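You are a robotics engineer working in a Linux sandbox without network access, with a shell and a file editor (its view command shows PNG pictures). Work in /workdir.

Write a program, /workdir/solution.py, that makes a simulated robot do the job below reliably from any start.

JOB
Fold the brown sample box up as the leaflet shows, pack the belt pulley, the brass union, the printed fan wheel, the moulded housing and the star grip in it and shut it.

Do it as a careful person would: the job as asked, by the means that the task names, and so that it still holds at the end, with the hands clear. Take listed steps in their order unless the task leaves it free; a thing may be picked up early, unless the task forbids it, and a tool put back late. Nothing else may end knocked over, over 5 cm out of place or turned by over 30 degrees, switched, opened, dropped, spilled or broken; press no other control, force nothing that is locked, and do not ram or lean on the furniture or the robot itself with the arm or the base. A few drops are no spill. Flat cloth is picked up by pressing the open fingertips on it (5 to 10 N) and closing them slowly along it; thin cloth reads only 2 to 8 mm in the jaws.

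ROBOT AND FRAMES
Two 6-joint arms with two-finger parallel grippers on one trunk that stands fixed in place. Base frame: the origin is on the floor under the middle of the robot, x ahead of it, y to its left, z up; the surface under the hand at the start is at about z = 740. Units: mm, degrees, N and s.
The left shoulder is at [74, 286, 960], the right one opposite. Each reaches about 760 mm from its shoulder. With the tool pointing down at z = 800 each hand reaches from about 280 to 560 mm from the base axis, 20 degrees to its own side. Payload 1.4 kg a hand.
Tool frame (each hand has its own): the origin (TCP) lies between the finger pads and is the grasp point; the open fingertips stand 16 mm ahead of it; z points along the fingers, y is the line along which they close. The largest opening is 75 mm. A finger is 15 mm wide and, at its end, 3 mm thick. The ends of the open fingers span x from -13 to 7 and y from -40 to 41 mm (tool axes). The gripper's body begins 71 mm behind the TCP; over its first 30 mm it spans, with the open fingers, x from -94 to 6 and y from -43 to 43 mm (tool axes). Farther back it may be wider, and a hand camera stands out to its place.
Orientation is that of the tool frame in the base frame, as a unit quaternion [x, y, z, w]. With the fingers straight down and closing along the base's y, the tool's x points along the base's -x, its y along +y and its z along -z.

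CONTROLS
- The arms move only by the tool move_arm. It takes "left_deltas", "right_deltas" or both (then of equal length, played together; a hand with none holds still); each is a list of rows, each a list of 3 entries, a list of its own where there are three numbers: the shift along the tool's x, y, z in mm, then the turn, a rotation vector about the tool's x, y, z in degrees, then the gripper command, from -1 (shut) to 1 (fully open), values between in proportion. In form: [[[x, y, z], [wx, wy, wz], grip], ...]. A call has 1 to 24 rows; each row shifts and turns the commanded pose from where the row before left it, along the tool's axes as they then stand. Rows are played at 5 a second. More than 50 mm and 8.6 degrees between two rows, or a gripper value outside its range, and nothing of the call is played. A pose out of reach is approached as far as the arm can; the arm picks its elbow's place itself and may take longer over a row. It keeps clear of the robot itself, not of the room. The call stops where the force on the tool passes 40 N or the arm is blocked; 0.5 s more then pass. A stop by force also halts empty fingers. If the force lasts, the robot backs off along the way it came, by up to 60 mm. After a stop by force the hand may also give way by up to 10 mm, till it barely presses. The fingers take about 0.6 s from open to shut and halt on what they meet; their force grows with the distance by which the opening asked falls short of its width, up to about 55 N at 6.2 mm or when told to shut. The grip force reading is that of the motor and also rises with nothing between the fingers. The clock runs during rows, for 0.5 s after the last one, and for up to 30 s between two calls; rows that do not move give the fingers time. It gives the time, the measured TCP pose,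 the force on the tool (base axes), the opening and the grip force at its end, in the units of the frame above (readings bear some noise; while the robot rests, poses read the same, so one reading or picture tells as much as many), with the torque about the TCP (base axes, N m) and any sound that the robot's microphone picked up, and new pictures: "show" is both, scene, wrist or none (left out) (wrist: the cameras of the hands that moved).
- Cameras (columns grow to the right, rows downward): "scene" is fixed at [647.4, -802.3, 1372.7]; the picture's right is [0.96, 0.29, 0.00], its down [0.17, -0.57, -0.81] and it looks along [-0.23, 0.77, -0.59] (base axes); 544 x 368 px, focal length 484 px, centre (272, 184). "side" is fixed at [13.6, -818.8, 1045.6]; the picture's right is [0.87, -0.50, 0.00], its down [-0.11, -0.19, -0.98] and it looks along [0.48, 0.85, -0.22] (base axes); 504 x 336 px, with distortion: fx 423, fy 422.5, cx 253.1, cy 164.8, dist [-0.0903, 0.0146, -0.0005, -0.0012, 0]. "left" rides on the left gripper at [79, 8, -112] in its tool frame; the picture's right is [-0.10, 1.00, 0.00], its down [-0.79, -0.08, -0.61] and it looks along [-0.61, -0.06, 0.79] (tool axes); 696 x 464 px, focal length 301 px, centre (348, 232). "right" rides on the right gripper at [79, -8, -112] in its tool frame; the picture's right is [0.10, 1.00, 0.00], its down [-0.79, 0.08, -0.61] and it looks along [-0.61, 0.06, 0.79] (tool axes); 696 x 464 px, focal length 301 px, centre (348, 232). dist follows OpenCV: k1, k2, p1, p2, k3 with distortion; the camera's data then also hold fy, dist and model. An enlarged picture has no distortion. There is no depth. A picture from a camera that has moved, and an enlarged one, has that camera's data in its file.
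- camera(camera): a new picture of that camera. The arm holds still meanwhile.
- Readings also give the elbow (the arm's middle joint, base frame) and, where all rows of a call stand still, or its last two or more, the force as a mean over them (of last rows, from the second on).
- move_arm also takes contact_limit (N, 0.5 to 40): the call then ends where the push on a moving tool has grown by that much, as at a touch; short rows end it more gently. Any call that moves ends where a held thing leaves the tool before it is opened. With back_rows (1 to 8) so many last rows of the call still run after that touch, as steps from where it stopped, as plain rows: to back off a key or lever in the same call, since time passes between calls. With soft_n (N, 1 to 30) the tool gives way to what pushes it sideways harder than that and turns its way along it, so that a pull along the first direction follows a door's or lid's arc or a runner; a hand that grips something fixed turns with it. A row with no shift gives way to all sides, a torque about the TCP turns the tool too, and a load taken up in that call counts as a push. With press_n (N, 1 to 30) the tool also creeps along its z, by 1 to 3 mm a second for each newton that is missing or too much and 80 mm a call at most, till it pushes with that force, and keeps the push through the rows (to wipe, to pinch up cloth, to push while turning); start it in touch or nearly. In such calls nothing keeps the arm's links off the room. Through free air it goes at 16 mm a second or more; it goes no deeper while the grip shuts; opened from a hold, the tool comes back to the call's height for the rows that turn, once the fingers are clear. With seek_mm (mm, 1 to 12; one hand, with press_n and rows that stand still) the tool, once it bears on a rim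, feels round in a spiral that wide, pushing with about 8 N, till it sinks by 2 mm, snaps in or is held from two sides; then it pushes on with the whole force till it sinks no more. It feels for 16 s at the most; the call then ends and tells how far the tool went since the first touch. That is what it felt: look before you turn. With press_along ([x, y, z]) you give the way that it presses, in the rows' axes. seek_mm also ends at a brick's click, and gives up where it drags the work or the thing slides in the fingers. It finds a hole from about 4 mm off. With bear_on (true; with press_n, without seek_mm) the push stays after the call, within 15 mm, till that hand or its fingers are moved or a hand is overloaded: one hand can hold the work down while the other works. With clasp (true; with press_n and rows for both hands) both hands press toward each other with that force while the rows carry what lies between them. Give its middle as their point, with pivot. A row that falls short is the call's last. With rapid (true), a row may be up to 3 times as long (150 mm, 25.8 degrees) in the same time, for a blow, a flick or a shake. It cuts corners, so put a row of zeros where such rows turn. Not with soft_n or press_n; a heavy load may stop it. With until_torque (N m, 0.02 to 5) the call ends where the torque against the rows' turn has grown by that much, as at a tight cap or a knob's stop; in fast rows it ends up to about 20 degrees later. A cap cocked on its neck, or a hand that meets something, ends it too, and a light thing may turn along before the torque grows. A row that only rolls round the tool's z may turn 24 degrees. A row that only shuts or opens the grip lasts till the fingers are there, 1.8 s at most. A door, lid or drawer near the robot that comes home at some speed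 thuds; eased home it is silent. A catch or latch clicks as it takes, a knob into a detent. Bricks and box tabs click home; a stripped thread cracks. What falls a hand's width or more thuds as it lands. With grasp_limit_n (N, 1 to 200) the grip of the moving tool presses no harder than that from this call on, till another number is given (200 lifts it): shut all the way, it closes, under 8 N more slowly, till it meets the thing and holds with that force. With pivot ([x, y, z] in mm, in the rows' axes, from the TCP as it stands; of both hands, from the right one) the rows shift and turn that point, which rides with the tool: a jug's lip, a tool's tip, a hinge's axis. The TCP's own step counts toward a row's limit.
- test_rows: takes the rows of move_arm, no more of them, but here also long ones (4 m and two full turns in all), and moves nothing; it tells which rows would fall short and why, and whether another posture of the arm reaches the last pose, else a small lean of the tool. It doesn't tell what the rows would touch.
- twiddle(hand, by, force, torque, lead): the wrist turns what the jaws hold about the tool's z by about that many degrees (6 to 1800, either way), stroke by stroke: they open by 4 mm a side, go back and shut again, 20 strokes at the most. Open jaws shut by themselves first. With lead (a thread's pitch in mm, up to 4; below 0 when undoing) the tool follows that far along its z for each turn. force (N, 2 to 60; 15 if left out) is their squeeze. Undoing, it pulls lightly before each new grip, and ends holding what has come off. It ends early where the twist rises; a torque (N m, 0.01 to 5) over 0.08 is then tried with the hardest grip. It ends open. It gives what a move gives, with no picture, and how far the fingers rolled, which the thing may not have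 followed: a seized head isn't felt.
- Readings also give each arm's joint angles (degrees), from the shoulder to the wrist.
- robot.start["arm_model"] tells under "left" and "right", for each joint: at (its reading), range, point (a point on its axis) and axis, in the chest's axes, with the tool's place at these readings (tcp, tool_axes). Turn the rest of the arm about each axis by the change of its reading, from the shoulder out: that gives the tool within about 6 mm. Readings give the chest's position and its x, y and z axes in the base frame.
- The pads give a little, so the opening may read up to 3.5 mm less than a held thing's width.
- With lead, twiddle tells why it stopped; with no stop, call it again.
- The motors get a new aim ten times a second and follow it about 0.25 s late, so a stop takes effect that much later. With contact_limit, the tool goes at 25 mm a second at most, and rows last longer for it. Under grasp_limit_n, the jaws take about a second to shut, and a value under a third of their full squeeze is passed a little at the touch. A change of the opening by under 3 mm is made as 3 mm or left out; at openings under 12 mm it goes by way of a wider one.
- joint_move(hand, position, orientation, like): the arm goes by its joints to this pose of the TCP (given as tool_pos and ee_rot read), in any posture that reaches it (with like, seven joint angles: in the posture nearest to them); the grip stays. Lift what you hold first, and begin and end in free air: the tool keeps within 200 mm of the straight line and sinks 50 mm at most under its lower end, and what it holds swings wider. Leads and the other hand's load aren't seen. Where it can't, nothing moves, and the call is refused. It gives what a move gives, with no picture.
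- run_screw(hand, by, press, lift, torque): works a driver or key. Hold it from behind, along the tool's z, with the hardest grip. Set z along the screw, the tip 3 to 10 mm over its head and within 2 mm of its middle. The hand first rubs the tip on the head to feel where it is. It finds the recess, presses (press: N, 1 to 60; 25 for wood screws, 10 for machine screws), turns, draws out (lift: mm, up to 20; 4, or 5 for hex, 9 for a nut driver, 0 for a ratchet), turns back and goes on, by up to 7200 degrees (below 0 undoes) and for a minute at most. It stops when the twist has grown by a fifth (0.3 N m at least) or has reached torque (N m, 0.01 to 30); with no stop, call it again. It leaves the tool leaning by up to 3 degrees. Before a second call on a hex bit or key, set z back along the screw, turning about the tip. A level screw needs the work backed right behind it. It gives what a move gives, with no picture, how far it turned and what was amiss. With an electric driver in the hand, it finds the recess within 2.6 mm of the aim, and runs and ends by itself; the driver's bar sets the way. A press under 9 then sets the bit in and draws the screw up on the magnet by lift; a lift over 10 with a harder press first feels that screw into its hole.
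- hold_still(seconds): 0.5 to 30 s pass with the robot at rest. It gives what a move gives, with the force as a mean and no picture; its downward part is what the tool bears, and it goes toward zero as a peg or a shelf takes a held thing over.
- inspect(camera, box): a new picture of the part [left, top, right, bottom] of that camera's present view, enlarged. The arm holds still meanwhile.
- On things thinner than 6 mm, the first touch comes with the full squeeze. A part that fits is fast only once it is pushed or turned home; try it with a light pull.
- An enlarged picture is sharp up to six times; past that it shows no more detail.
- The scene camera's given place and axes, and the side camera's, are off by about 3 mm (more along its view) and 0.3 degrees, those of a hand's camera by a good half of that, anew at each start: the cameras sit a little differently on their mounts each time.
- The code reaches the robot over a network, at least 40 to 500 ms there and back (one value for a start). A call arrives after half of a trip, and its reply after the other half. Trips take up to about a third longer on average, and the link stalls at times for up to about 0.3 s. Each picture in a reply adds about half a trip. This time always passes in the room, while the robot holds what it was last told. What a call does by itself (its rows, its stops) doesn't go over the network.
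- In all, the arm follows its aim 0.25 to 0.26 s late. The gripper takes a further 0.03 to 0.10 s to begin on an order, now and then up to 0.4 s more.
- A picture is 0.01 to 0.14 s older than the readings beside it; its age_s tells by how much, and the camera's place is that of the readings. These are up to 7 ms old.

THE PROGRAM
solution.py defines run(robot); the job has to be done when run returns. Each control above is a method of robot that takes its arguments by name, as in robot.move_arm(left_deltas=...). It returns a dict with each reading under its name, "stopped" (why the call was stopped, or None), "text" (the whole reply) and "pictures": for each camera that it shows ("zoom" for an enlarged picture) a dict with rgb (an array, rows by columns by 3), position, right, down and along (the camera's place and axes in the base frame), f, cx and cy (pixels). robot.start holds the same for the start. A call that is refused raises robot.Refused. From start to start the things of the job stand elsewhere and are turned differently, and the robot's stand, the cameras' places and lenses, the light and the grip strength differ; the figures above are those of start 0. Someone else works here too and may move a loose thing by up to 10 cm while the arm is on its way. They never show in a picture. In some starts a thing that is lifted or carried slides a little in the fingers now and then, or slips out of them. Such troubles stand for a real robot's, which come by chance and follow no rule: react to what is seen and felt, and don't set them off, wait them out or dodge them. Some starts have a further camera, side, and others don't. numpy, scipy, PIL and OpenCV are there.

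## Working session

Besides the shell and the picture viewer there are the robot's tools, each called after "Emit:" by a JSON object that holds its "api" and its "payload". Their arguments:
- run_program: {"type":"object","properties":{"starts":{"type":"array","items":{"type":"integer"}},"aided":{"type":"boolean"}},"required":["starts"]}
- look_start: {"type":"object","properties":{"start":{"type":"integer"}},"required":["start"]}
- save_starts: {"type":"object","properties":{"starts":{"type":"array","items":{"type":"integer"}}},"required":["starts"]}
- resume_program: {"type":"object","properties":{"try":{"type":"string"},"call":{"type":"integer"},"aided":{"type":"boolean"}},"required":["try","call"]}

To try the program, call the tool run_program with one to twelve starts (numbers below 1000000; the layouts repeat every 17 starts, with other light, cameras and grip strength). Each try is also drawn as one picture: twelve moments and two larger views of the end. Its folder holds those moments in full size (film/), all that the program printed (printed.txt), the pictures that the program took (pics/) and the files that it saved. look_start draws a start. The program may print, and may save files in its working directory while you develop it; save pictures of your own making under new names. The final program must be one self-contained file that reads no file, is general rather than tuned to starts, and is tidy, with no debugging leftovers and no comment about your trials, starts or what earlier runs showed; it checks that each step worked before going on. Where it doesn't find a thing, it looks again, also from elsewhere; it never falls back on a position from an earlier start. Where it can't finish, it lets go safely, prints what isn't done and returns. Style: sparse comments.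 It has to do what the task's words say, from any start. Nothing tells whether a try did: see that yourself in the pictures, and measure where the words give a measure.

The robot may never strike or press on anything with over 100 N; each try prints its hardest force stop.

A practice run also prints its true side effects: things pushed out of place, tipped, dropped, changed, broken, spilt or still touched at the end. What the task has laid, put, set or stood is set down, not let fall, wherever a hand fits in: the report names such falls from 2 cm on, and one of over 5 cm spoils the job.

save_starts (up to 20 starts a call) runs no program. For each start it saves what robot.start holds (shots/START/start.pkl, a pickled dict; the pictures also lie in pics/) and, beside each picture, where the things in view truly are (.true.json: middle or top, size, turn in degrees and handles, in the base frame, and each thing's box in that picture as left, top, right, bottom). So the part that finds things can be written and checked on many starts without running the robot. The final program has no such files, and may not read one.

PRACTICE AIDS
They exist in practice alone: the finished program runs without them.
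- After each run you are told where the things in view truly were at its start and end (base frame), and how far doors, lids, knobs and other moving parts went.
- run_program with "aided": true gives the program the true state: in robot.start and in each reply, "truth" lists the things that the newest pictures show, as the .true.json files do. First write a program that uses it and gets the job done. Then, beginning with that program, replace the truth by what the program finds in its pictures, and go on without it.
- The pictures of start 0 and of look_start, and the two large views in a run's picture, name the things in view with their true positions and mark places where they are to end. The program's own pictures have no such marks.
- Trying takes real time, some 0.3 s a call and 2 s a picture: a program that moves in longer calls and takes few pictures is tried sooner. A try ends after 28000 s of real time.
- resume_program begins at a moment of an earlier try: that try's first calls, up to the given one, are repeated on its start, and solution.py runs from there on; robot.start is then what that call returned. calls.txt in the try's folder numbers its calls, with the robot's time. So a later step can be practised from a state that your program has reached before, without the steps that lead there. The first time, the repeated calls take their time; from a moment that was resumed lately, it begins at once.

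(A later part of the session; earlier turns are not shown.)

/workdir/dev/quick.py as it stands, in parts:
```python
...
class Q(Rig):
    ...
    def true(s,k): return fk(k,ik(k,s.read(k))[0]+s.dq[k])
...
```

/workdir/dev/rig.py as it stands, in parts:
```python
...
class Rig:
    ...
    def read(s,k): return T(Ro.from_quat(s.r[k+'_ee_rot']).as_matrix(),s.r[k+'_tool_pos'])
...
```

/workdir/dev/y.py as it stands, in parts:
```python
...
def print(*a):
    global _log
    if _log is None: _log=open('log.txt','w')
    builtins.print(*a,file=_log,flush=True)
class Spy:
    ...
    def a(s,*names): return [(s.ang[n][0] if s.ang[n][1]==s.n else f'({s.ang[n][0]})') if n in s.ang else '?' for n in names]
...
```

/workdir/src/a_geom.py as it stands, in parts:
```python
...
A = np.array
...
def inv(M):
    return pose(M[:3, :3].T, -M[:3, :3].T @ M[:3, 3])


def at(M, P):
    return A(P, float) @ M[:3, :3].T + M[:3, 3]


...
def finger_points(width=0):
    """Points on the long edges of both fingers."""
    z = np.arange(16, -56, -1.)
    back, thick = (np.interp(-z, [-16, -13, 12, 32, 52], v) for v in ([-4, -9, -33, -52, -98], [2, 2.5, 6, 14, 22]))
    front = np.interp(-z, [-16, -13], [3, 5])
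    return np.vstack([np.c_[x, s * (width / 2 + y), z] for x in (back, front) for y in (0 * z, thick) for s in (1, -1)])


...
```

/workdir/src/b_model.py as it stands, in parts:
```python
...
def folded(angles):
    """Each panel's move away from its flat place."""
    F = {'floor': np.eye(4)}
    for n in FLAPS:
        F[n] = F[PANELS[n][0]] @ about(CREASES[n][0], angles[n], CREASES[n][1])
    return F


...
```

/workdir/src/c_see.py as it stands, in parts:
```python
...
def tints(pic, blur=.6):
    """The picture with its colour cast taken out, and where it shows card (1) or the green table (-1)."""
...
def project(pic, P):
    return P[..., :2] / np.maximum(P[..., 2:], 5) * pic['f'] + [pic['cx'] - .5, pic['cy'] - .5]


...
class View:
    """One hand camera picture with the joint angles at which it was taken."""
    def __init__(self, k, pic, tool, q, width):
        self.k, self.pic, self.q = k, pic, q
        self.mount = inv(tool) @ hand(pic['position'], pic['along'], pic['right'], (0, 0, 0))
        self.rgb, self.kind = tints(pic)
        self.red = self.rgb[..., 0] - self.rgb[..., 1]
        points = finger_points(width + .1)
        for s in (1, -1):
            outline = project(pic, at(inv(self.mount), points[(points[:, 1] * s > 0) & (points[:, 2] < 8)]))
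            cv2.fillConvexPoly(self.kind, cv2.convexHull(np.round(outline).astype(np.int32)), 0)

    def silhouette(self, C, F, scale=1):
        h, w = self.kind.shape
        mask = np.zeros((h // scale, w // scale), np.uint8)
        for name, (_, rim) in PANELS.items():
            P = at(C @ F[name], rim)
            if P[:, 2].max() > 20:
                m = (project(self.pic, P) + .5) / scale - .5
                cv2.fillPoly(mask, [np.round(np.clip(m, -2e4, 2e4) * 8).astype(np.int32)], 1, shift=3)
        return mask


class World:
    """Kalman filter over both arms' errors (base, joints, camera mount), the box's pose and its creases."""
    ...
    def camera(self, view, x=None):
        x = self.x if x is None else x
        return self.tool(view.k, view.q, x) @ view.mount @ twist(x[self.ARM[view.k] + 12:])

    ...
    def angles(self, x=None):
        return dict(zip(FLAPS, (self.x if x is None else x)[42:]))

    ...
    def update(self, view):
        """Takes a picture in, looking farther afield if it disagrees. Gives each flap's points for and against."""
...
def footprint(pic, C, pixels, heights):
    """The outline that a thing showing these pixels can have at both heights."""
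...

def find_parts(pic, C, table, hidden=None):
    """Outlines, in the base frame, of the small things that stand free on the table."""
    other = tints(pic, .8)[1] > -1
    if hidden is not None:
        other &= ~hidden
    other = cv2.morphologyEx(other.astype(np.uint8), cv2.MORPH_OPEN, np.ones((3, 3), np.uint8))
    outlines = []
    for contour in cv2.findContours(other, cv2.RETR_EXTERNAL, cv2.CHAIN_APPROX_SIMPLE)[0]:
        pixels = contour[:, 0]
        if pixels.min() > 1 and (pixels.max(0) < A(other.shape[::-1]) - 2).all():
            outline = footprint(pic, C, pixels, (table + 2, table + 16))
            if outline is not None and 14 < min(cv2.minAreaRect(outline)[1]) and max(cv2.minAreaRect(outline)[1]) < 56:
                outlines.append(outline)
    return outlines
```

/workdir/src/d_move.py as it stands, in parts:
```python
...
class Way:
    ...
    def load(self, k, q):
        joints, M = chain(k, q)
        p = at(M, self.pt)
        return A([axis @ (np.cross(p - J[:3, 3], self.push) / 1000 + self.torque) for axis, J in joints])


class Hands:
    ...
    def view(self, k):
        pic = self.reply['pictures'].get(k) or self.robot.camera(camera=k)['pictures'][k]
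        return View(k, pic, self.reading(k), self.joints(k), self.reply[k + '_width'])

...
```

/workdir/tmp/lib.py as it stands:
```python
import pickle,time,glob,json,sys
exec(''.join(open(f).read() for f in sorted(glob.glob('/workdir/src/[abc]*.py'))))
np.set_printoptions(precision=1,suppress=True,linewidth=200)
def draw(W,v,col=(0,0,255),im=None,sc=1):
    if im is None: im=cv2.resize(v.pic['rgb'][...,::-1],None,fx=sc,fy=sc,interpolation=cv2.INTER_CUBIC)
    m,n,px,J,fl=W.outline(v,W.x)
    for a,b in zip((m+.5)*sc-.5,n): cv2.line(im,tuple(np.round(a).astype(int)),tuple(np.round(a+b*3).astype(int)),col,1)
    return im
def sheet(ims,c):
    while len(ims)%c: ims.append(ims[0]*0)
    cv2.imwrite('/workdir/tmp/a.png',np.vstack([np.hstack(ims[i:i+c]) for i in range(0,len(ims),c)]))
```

View /workdir/tmp/a.png

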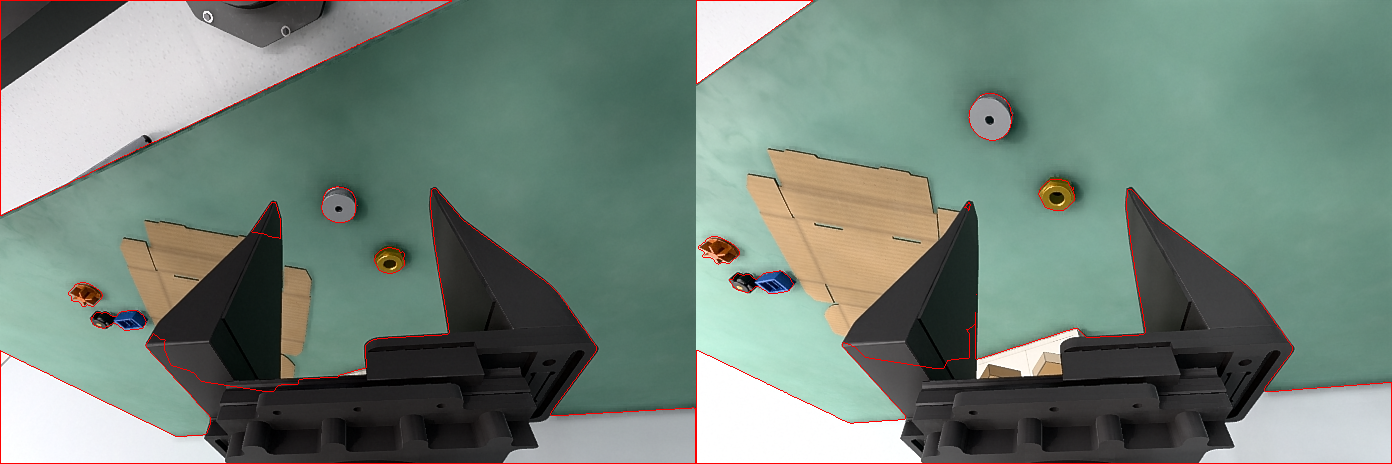

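```bash
cd /workdir && cat > tmp/g2.py <<'E'
exec(open('/workdir/tmp/lib.py').read())
ims=[]
for r in sys.argv[1].split(','):
    run=sorted(glob.glob('/workdir/runs/'+r))[-1];V=pickle.load(open(run+'/views.pkl','rb'))
    m=pickle.load(open(run+'/marks.pkl','rb'));n=pickle.loads(m['shut'])['n']
    d=[d for d in V if d['n']>n][0]
    W=World(740);W.x,W.P=d['x'].copy(),d['P'].copy();v=View(d['k'],d['pic'],d['tool'],d['q'],d['width'])
    rgb=tints(v.pic,.8)[0];ch=rgb/(rgb.mean(2,keepdims=True)+10)
    ch=rgb/(rgb.mean(2,keepdims=True)+1)
    card=np.median(ch[v.kind>0],0);dist=np.linalg.norm(ch-card,axis=2);print(r,card.round(2)*100,np.median(rgb[v.kind>0],0))
    ims+=[np.ascontiguousarray(v.pic['rgb'][...,::-1]),cv2.applyColorMap(np.clip(dist/.6*255,0,255).astype(np.uint8),cv2.COLORMAP_JET)]
ims=[im[:330,:520] for im in ims]
sheet(ims,4)
E
python3 tmp/g2.py 065_start13,065_start5,065_start1,065_start7
```

```text
065_start13 [128. 100.  69.] [130.3 100.6  69.9]
065_start5 [125. 101.  71.] [150.5 120.   84.4]
065_start1 [125. 100.  72.] [159.7 128.3  92.1]
065_start7 [126. 101.  70.] [119.1  93.7  64.2]
```

View /workdir/tmp/a.png

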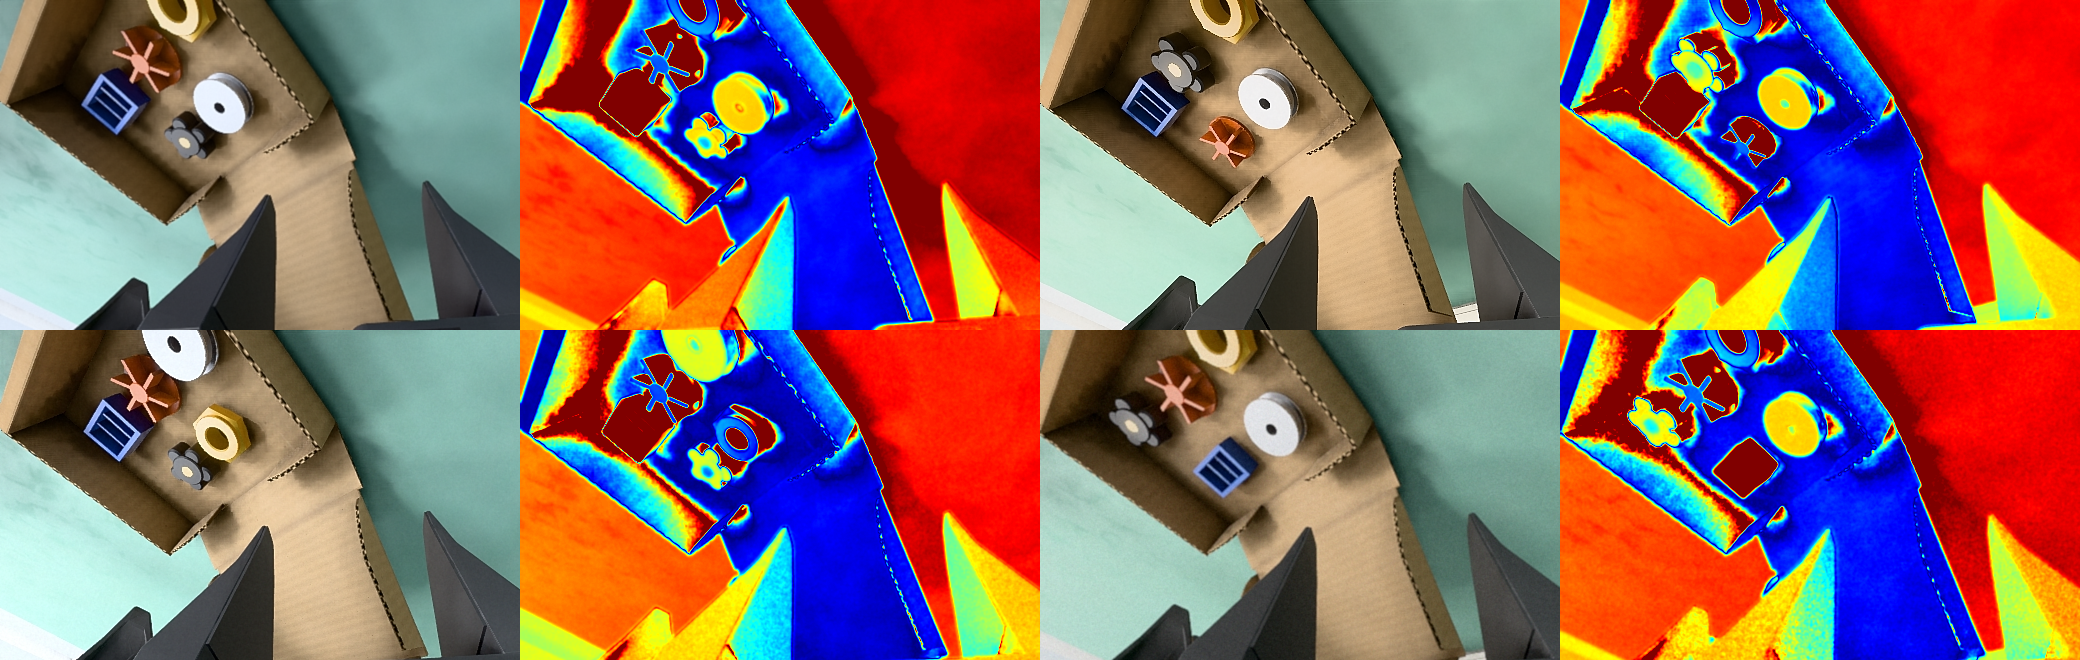

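```bash
cd /workdir && cat > tmp/g2.py <<'E'
exec(open('/workdir/tmp/lib.py').read())
ims=[]
for r in sys.argv[1].split(','):
    run=sorted(glob.glob('/workdir/runs/'+r))[-1];V=pickle.load(open(run+'/views.pkl','rb'))
    m=pickle.load(open(run+'/marks.pkl','rb'));n=pickle.loads(m['shut'])['n']
    d=[d for d in V if d['n']>n][0]
    W=World(740);W.x,W.P=d['x'].copy(),d['P'].copy();v=View(d['k'],d['pic'],d['tool'],d['q'],d['width'])
    rgb=tints(v.pic,1.)[0];r_,g,b=rgb.transpose(2,0,1)
    hue=(g-b)/np.maximum(r_-b,1);h0=np.median(hue[v.kind>0]);sat=(r_-b)/(r_+5)
    off=(g-b)-h0*(r_-b)
    print(r,h0,[ (lo,np.percentile(off[(v.kind>0)&(r_>lo)&(r_<lo+40)],[2,50,98]).round(1)) for lo in (20,60,100,140)])
    ims+=[np.ascontiguousarray(v.pic['rgb'][...,::-1]),cv2.applyColorMap(np.clip(off/20*128+128,0,255).astype(np.uint8),cv2.COLORMAP_JET),cv2.applyColorMap(np.clip(sat*255,0,255).astype(np.uint8),cv2.COLORMAP_JET)]
ims=[im[:260,:380] for im in ims]
sheet(ims,3)
E
python3 tmp/g2.py 065_start13,065_start5,065_start1,065_start7
```

```text
065_start13 0.512586 [(20, array([-4.7,  1.1,  6.1])), (60, array([-13. ,   1.5,   7.5])), (100, array([-17. ,   0.6,  13.2])), (140, array([-6.4, -0.4,  6.9]))]
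065_start5 0.5467616 [(20, array([-2.9,  1.9,  4.8])), (60, array([-3.5,  1.9,  7. ])), (100, array([-20.1,   1.2,  10.5])), (140, array([-21. ,  -0.5,   6.3]))]
065_start1 0.53650695 [(20, array([-13.3,   0.8,   5.9])), (60, array([-17.2,   0.6,   6.7])), (100, array([-19.9,   1.1,  13.5])), (140, array([-11.2,  -0.1,  13.4]))]
065_start7 0.5428553 [(20, array([-5.4,  1.4,  4.9])), (60, array([-14.4,   1. ,   6.8])), (100, array([-19.5,   0.4,  12.3])), (140, array([-18.2,  -0.5,   6.2]))]
```

View /workdir/tmp/a.png

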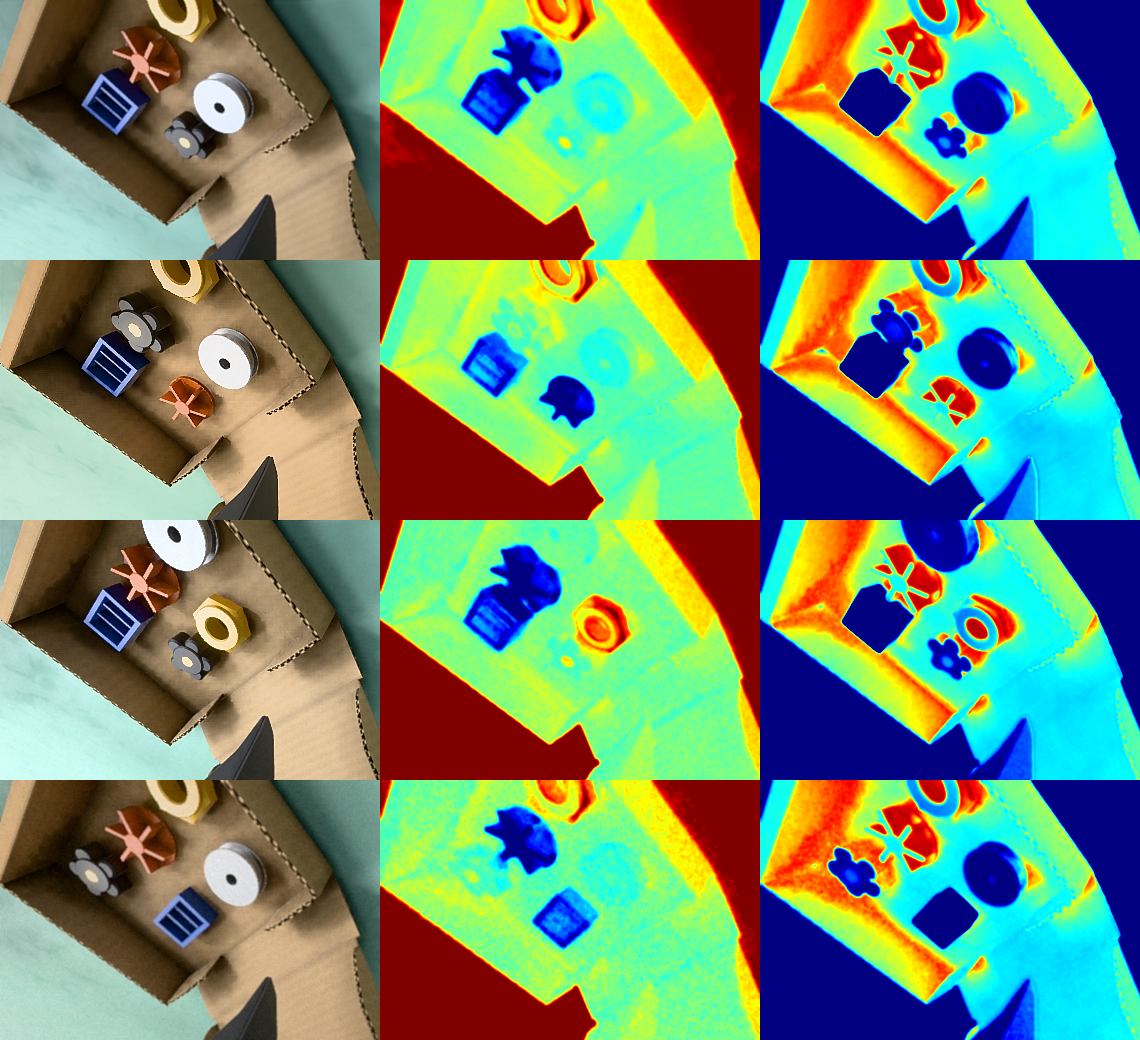

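```bash
cd /workdir && python3 - <<'E'
import json,glob
for n in (0,5,9,319):
    tr={t['name']:t for f in glob.glob(f'shots/{n}/pics/*.true.json') for t in json.load(open(f))['things']}
    print(n,[(k[:12],t.get('size')) for k,t in tr.items() if 'now' not in t and 'box' not in k])
E
python3 - <<'E'
import cv2,numpy as np,glob
ims=[cv2.resize(cv2.imread(sorted(glob.glob(f'/workdir/shots/{n}/pics/*scene.png'))[0])[70:330,60:500],None,fx=.9,fy=.9,interpolation=cv2.INTER_AREA) for n in (2,3,4,6,8,10,11,12,15,16,117,622)]
cv2.imwrite('/workdir/tmp/a.png',np.vstack([np.hstack(ims[i:i+4]) for i in (0,4,8)]))
E
```

```text
0 [('belt pulley', [38.0, 38.0, 17.0]), ('brass union', [39.0, 34.0, 18.0]), ('printed fan ', [38.0, 38.0, 18.0]), ('moulded hous', [40.0, 28.0, 17.0]), ('star grip', [35.0, 36.0, 18.0])]
5 [('belt pulley', [38.0, 38.0, 17.0]), ('brass union', [39.0, 34.0, 18.0]), ('printed fan ', [38.0, 38.0, 18.0]), ('moulded hous', [40.0, 28.0, 17.0]), ('star grip', [35.0, 36.0, 18.0])]
9 [('belt pulley', [38.0, 38.0, 17.0]), ('brass union', [39.0, 34.0, 18.0]), ('printed fan ', [38.0, 38.0, 18.0]), ('moulded hous', [40.0, 28.0, 17.0]), ('star grip', [35.0, 36.0, 18.0])]
319 [('belt pulley', [38.0, 38.0, 17.0]), ('brass union', [39.0, 34.0, 18.0]), ('printed fan ', [38.0, 38.0, 18.0]), ('moulded hous', [40.0, 28.0, 17.0]), ('star grip', [35.0, 36.0, 18.0])]
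```

View /workdir/tmp/a.png

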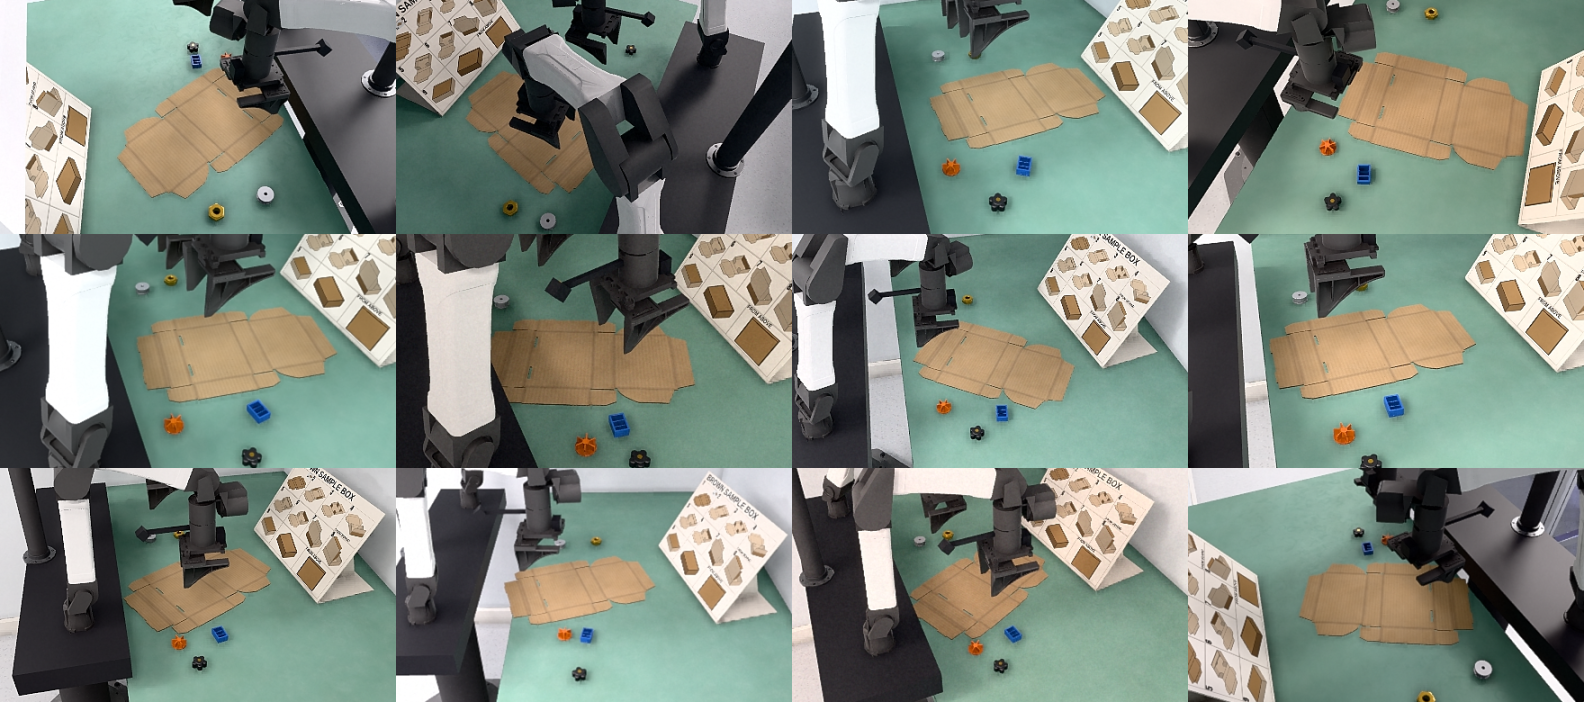

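```bash
cd /workdir && python3 - <<'E'
s=open('src/c_see.py').read()
s=s.replace('''        points = finger_points(width + .1)
        for s in (1, -1):
            outline = project(pic, at(inv(self.mount), points[(points[:, 1] * s > 0) & (points[:, 2] < 8)]))
            cv2.fillConvexPoly(self.kind, cv2.convexHull(np.round(outline).astype(np.int32)), 0)
''','''        self.fingers, points = np.zeros(self.kind.shape, np.uint8), finger_points(width + .1)
        for s in (1, -1):
            outline = project(pic, at(inv(self.mount), points[(points[:, 1] * s > 0) & (points[:, 2] < 8)]))
            cv2.fillConvexPoly(self.fingers, cv2.convexHull(np.round(outline).astype(np.int32)), 1)
        self.kind[self.fingers > 0] = 0
''')
s=s.replace('''    def silhouette(self, C, F, scale=1):
        h, w = self.kind.shape
        mask = np.zeros((h // scale, w // scale), np.uint8)
''','''    def silhouette(self, C, F):
        mask = np.zeros(self.kind.shape, np.uint8)
''').replace("m = (project(self.pic, P) + .5) / scale - .5","m = project(self.pic, P)")
i=s.index('def find_parts')
s=s[:i]+'''def find_parts(view, C, level, box, on_card):
    """Outlines, in the base frame, of the small things on the table or, if asked, also on the card."""
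    rgb, kind = tints(view.pic, .8)
    r, g, b = rgb.transpose(2, 0, 1)
    box = cv2.dilate(box, np.ones((9, 9))) > 0
    card = box & (kind > 0)
    yellow = g - b - (np.median((g - b)[card] / (r - b)[card]) if card.sum() > 500 else .53) * (r - b)
    warm, blue = r - b > .24 * (r + 5), b - r > .3 * (b + 5)
    other = (kind > -1) & ~(box & warm & (abs(yellow) < 9))
    colours = [warm & (yellow > 0), warm & (yellow < 0), blue, ~warm & ~blue]
    parts = []
    for mask in [other] + [other & box & colour for colour in colours if on_card]:
        mask = cv2.morphologyEx(mask.astype(np.uint8), cv2.MORPH_CLOSE, np.ones((3, 3), np.uint8))
        mask = cv2.morphologyEx(mask, cv2.MORPH_OPEN, cv2.getStructuringElement(cv2.MORPH_ELLIPSE, (7, 7)))
        count, labels, boxes, _ = cv2.connectedComponentsWithStats(mask)
        for i in range(1, count):
            pixels = np.argwhere(labels == i)[:, ::-1] if 200 < boxes[i, 4] < 20000 else np.zeros((1, 2), int)
            where = tuple(pixels.T[::-1])
            whole = pixels.min() > 1 and (pixels.max(0) < A(mask.shape[::-1]) - 2).all() and not view.fingers[where].any()
            if whole and (on_card or box[where].mean() < .6):
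                part = footprint(view.pic, C, pixels, (level + 2, level + 16))
                if part is not None and is_new(part, parts) and 14 < min(cv2.minAreaRect(part)[1]) and cdist(part, part).max() < 58:
                    parts.append(part)
    return parts


def middle(part):
    return A(cv2.minAreaRect(part)[0])


def is_new(part, parts):
    return all(np.linalg.norm(middle(part) - middle(other)) > 22 for other in parts)
'''
open('src/c_see.py','w').write(s)
E
cat > tmp/g1.py <<'E'
exec(open('/workdir/tmp/lib.py').read())
run=sorted(glob.glob('/workdir/runs/'+sys.argv[1]))[-1];V=pickle.load(open(run+'/views.pkl','rb'));ims=[];oc=int(sys.argv[3])
for d in V:
    if sys.argv[2][0]=='n':
        a,b=map(int,sys.argv[2][1:].split('-'))
        if not a<=d['n']<=b: continue
    elif f"{d['n']}{d['k'][0]}" not in sys.argv[2].split(','): continue
    W=World(740);W.x,W.P=d['x'].copy(),d['P'].copy();v=View(d['k'],d['pic'],d['tool'],d['q'],d['width']);W.play=d["play"];W.update(v)
    C=W.camera(v);box=v.silhouette(inv(C)@W.box(),folded(W.angles()));t=time.time();ps=find_parts(v,C,740,box,oc)
    im=np.ascontiguousarray(v.pic['rgb'][...,::-1])
    for p in ps: cv2.polylines(im,[np.round(project(v.pic,at(inv(C),np.c_[p,np.full(len(p),750)]))).astype(np.int32)],True,(0,0,255))
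    ims.append(im[:330]);print(d['n'],d['k'][0],' '.join(f"({middle(p)[0]:.0f},{middle(p)[1]:.0f}|{min(cv2.minAreaRect(p)[1]):.0f})" for p in ps))
sheet(ims[-6:],2)
E
python3 tmp/g1.py 065_start13 n160-220 1
```

```text
163 l (314,217|36) (449,263|31) (353,-329|28) (427,-263|31)
163 r (279,-249|37) (352,-329|27) (426,-260|32) (314,218|36) (448,265|27)
164 l (315,218|38) (450,262|31) (353,-329|26) (427,-263|32)
165 l (448,264|32)
170 l 
174 l (315,218|37) (356,-329|26) (429,-262|31)
175 l (316,218|38) (430,-263|30)
180 l (308,45|30)
184 l (362,9|31) (355,-327|25) (429,-262|31)
185 r (281,-249|38) (353,-329|28) (310,48|17) (427,-260|32) (363,21|38)
186 r (427,-261|30)
191 r (308,51|30)
195 r (280,-250|37) (353,-329|28) (314,-45|25) (308,48|18) (363,21|38)
196 r (355,-329|31)
201 r (309,-57|32)
205 r (282,-250|38) (314,-45|24) (310,51|18)
206 r (281,-248|36)
210 r (310,-58|32) (364,-28|31)
214 l (360,12|35) (362,-41|24) (311,-9|35) (309,-65|28)
214 r (306,49|32) (311,-5|38)
218 l (360,12|35) (362,-41|24) (311,-9|35) (309,-65|28)
218 r (307,50|32) (312,-5|38)
```

```bash
cd /workdir && cat > tmp/g3.py <<'E'
exec(open('/workdir/tmp/lib.py').read())
for run in sorted(glob.glob('/workdir/runs/'+sys.argv[1])):
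  V=pickle.load(open(run+'/views.pkl','rb'));m=pickle.load(open(run+'/marks.pkl','rb'));n=pickle.loads(m.get('pack',m['end']))['n']+4;out=[]
  for d in V:
    if not 6<d['n']<=n: continue
    W=World(740);W.x,W.P=d['x'].copy(),d['P'].copy();v=View(d['k'],d['pic'],d['tool'],d['q'],d['width']);W.play=d["play"];W.update(v)
    C=W.camera(v);box=v.silhouette(inv(C)@W.box(),folded(W.angles()))
    for oc in (0,1):
        out+=[f"{d['n']}{d['k'][0]}{oc}({middle(p)[0]:.0f},{middle(p)[1]:.0f})" for p in find_parts(v,C,740,box,oc) if abs(middle(p)[1])<150 or middle(p)[0]>510 or middle(p)[0]<230]
  print(run[-11:],*out)
E
python3 tmp/g3.py '065_*'
```

```text
/065_start1 10r1(318,-20) 19r1(311,-16) 19r1(362,-18) 28r1(355,-16) 30r1(334,29) 30r1(350,-11) 38r1(443,-94) 38r1(489,-99) 38r1(487,-62) 46r1(476,-117) 46r1(492,-71) 46r1(490,-98) 47r1(609,-103) 112r1(391,-40) 144r1(269,122) 144r1(482,-75) 148r1(260,123)
065_start13 7r1(661,-109) 28r1(606,-105) 117l1(269,-132) 125r1(265,127)
065_start14
/065_start5 18r0(228,303) 18r1(228,303) 37l0(230,305) 37l1(230,305) 37r0(229,305) 37r1(229,305)
/065_start7 37r1(595,-116) 134r1(272,127) 138r1(261,127)
/065_start9 165l0(521,284) 165l1(521,284) 166l0(520,283) 166l1(520,283)
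```

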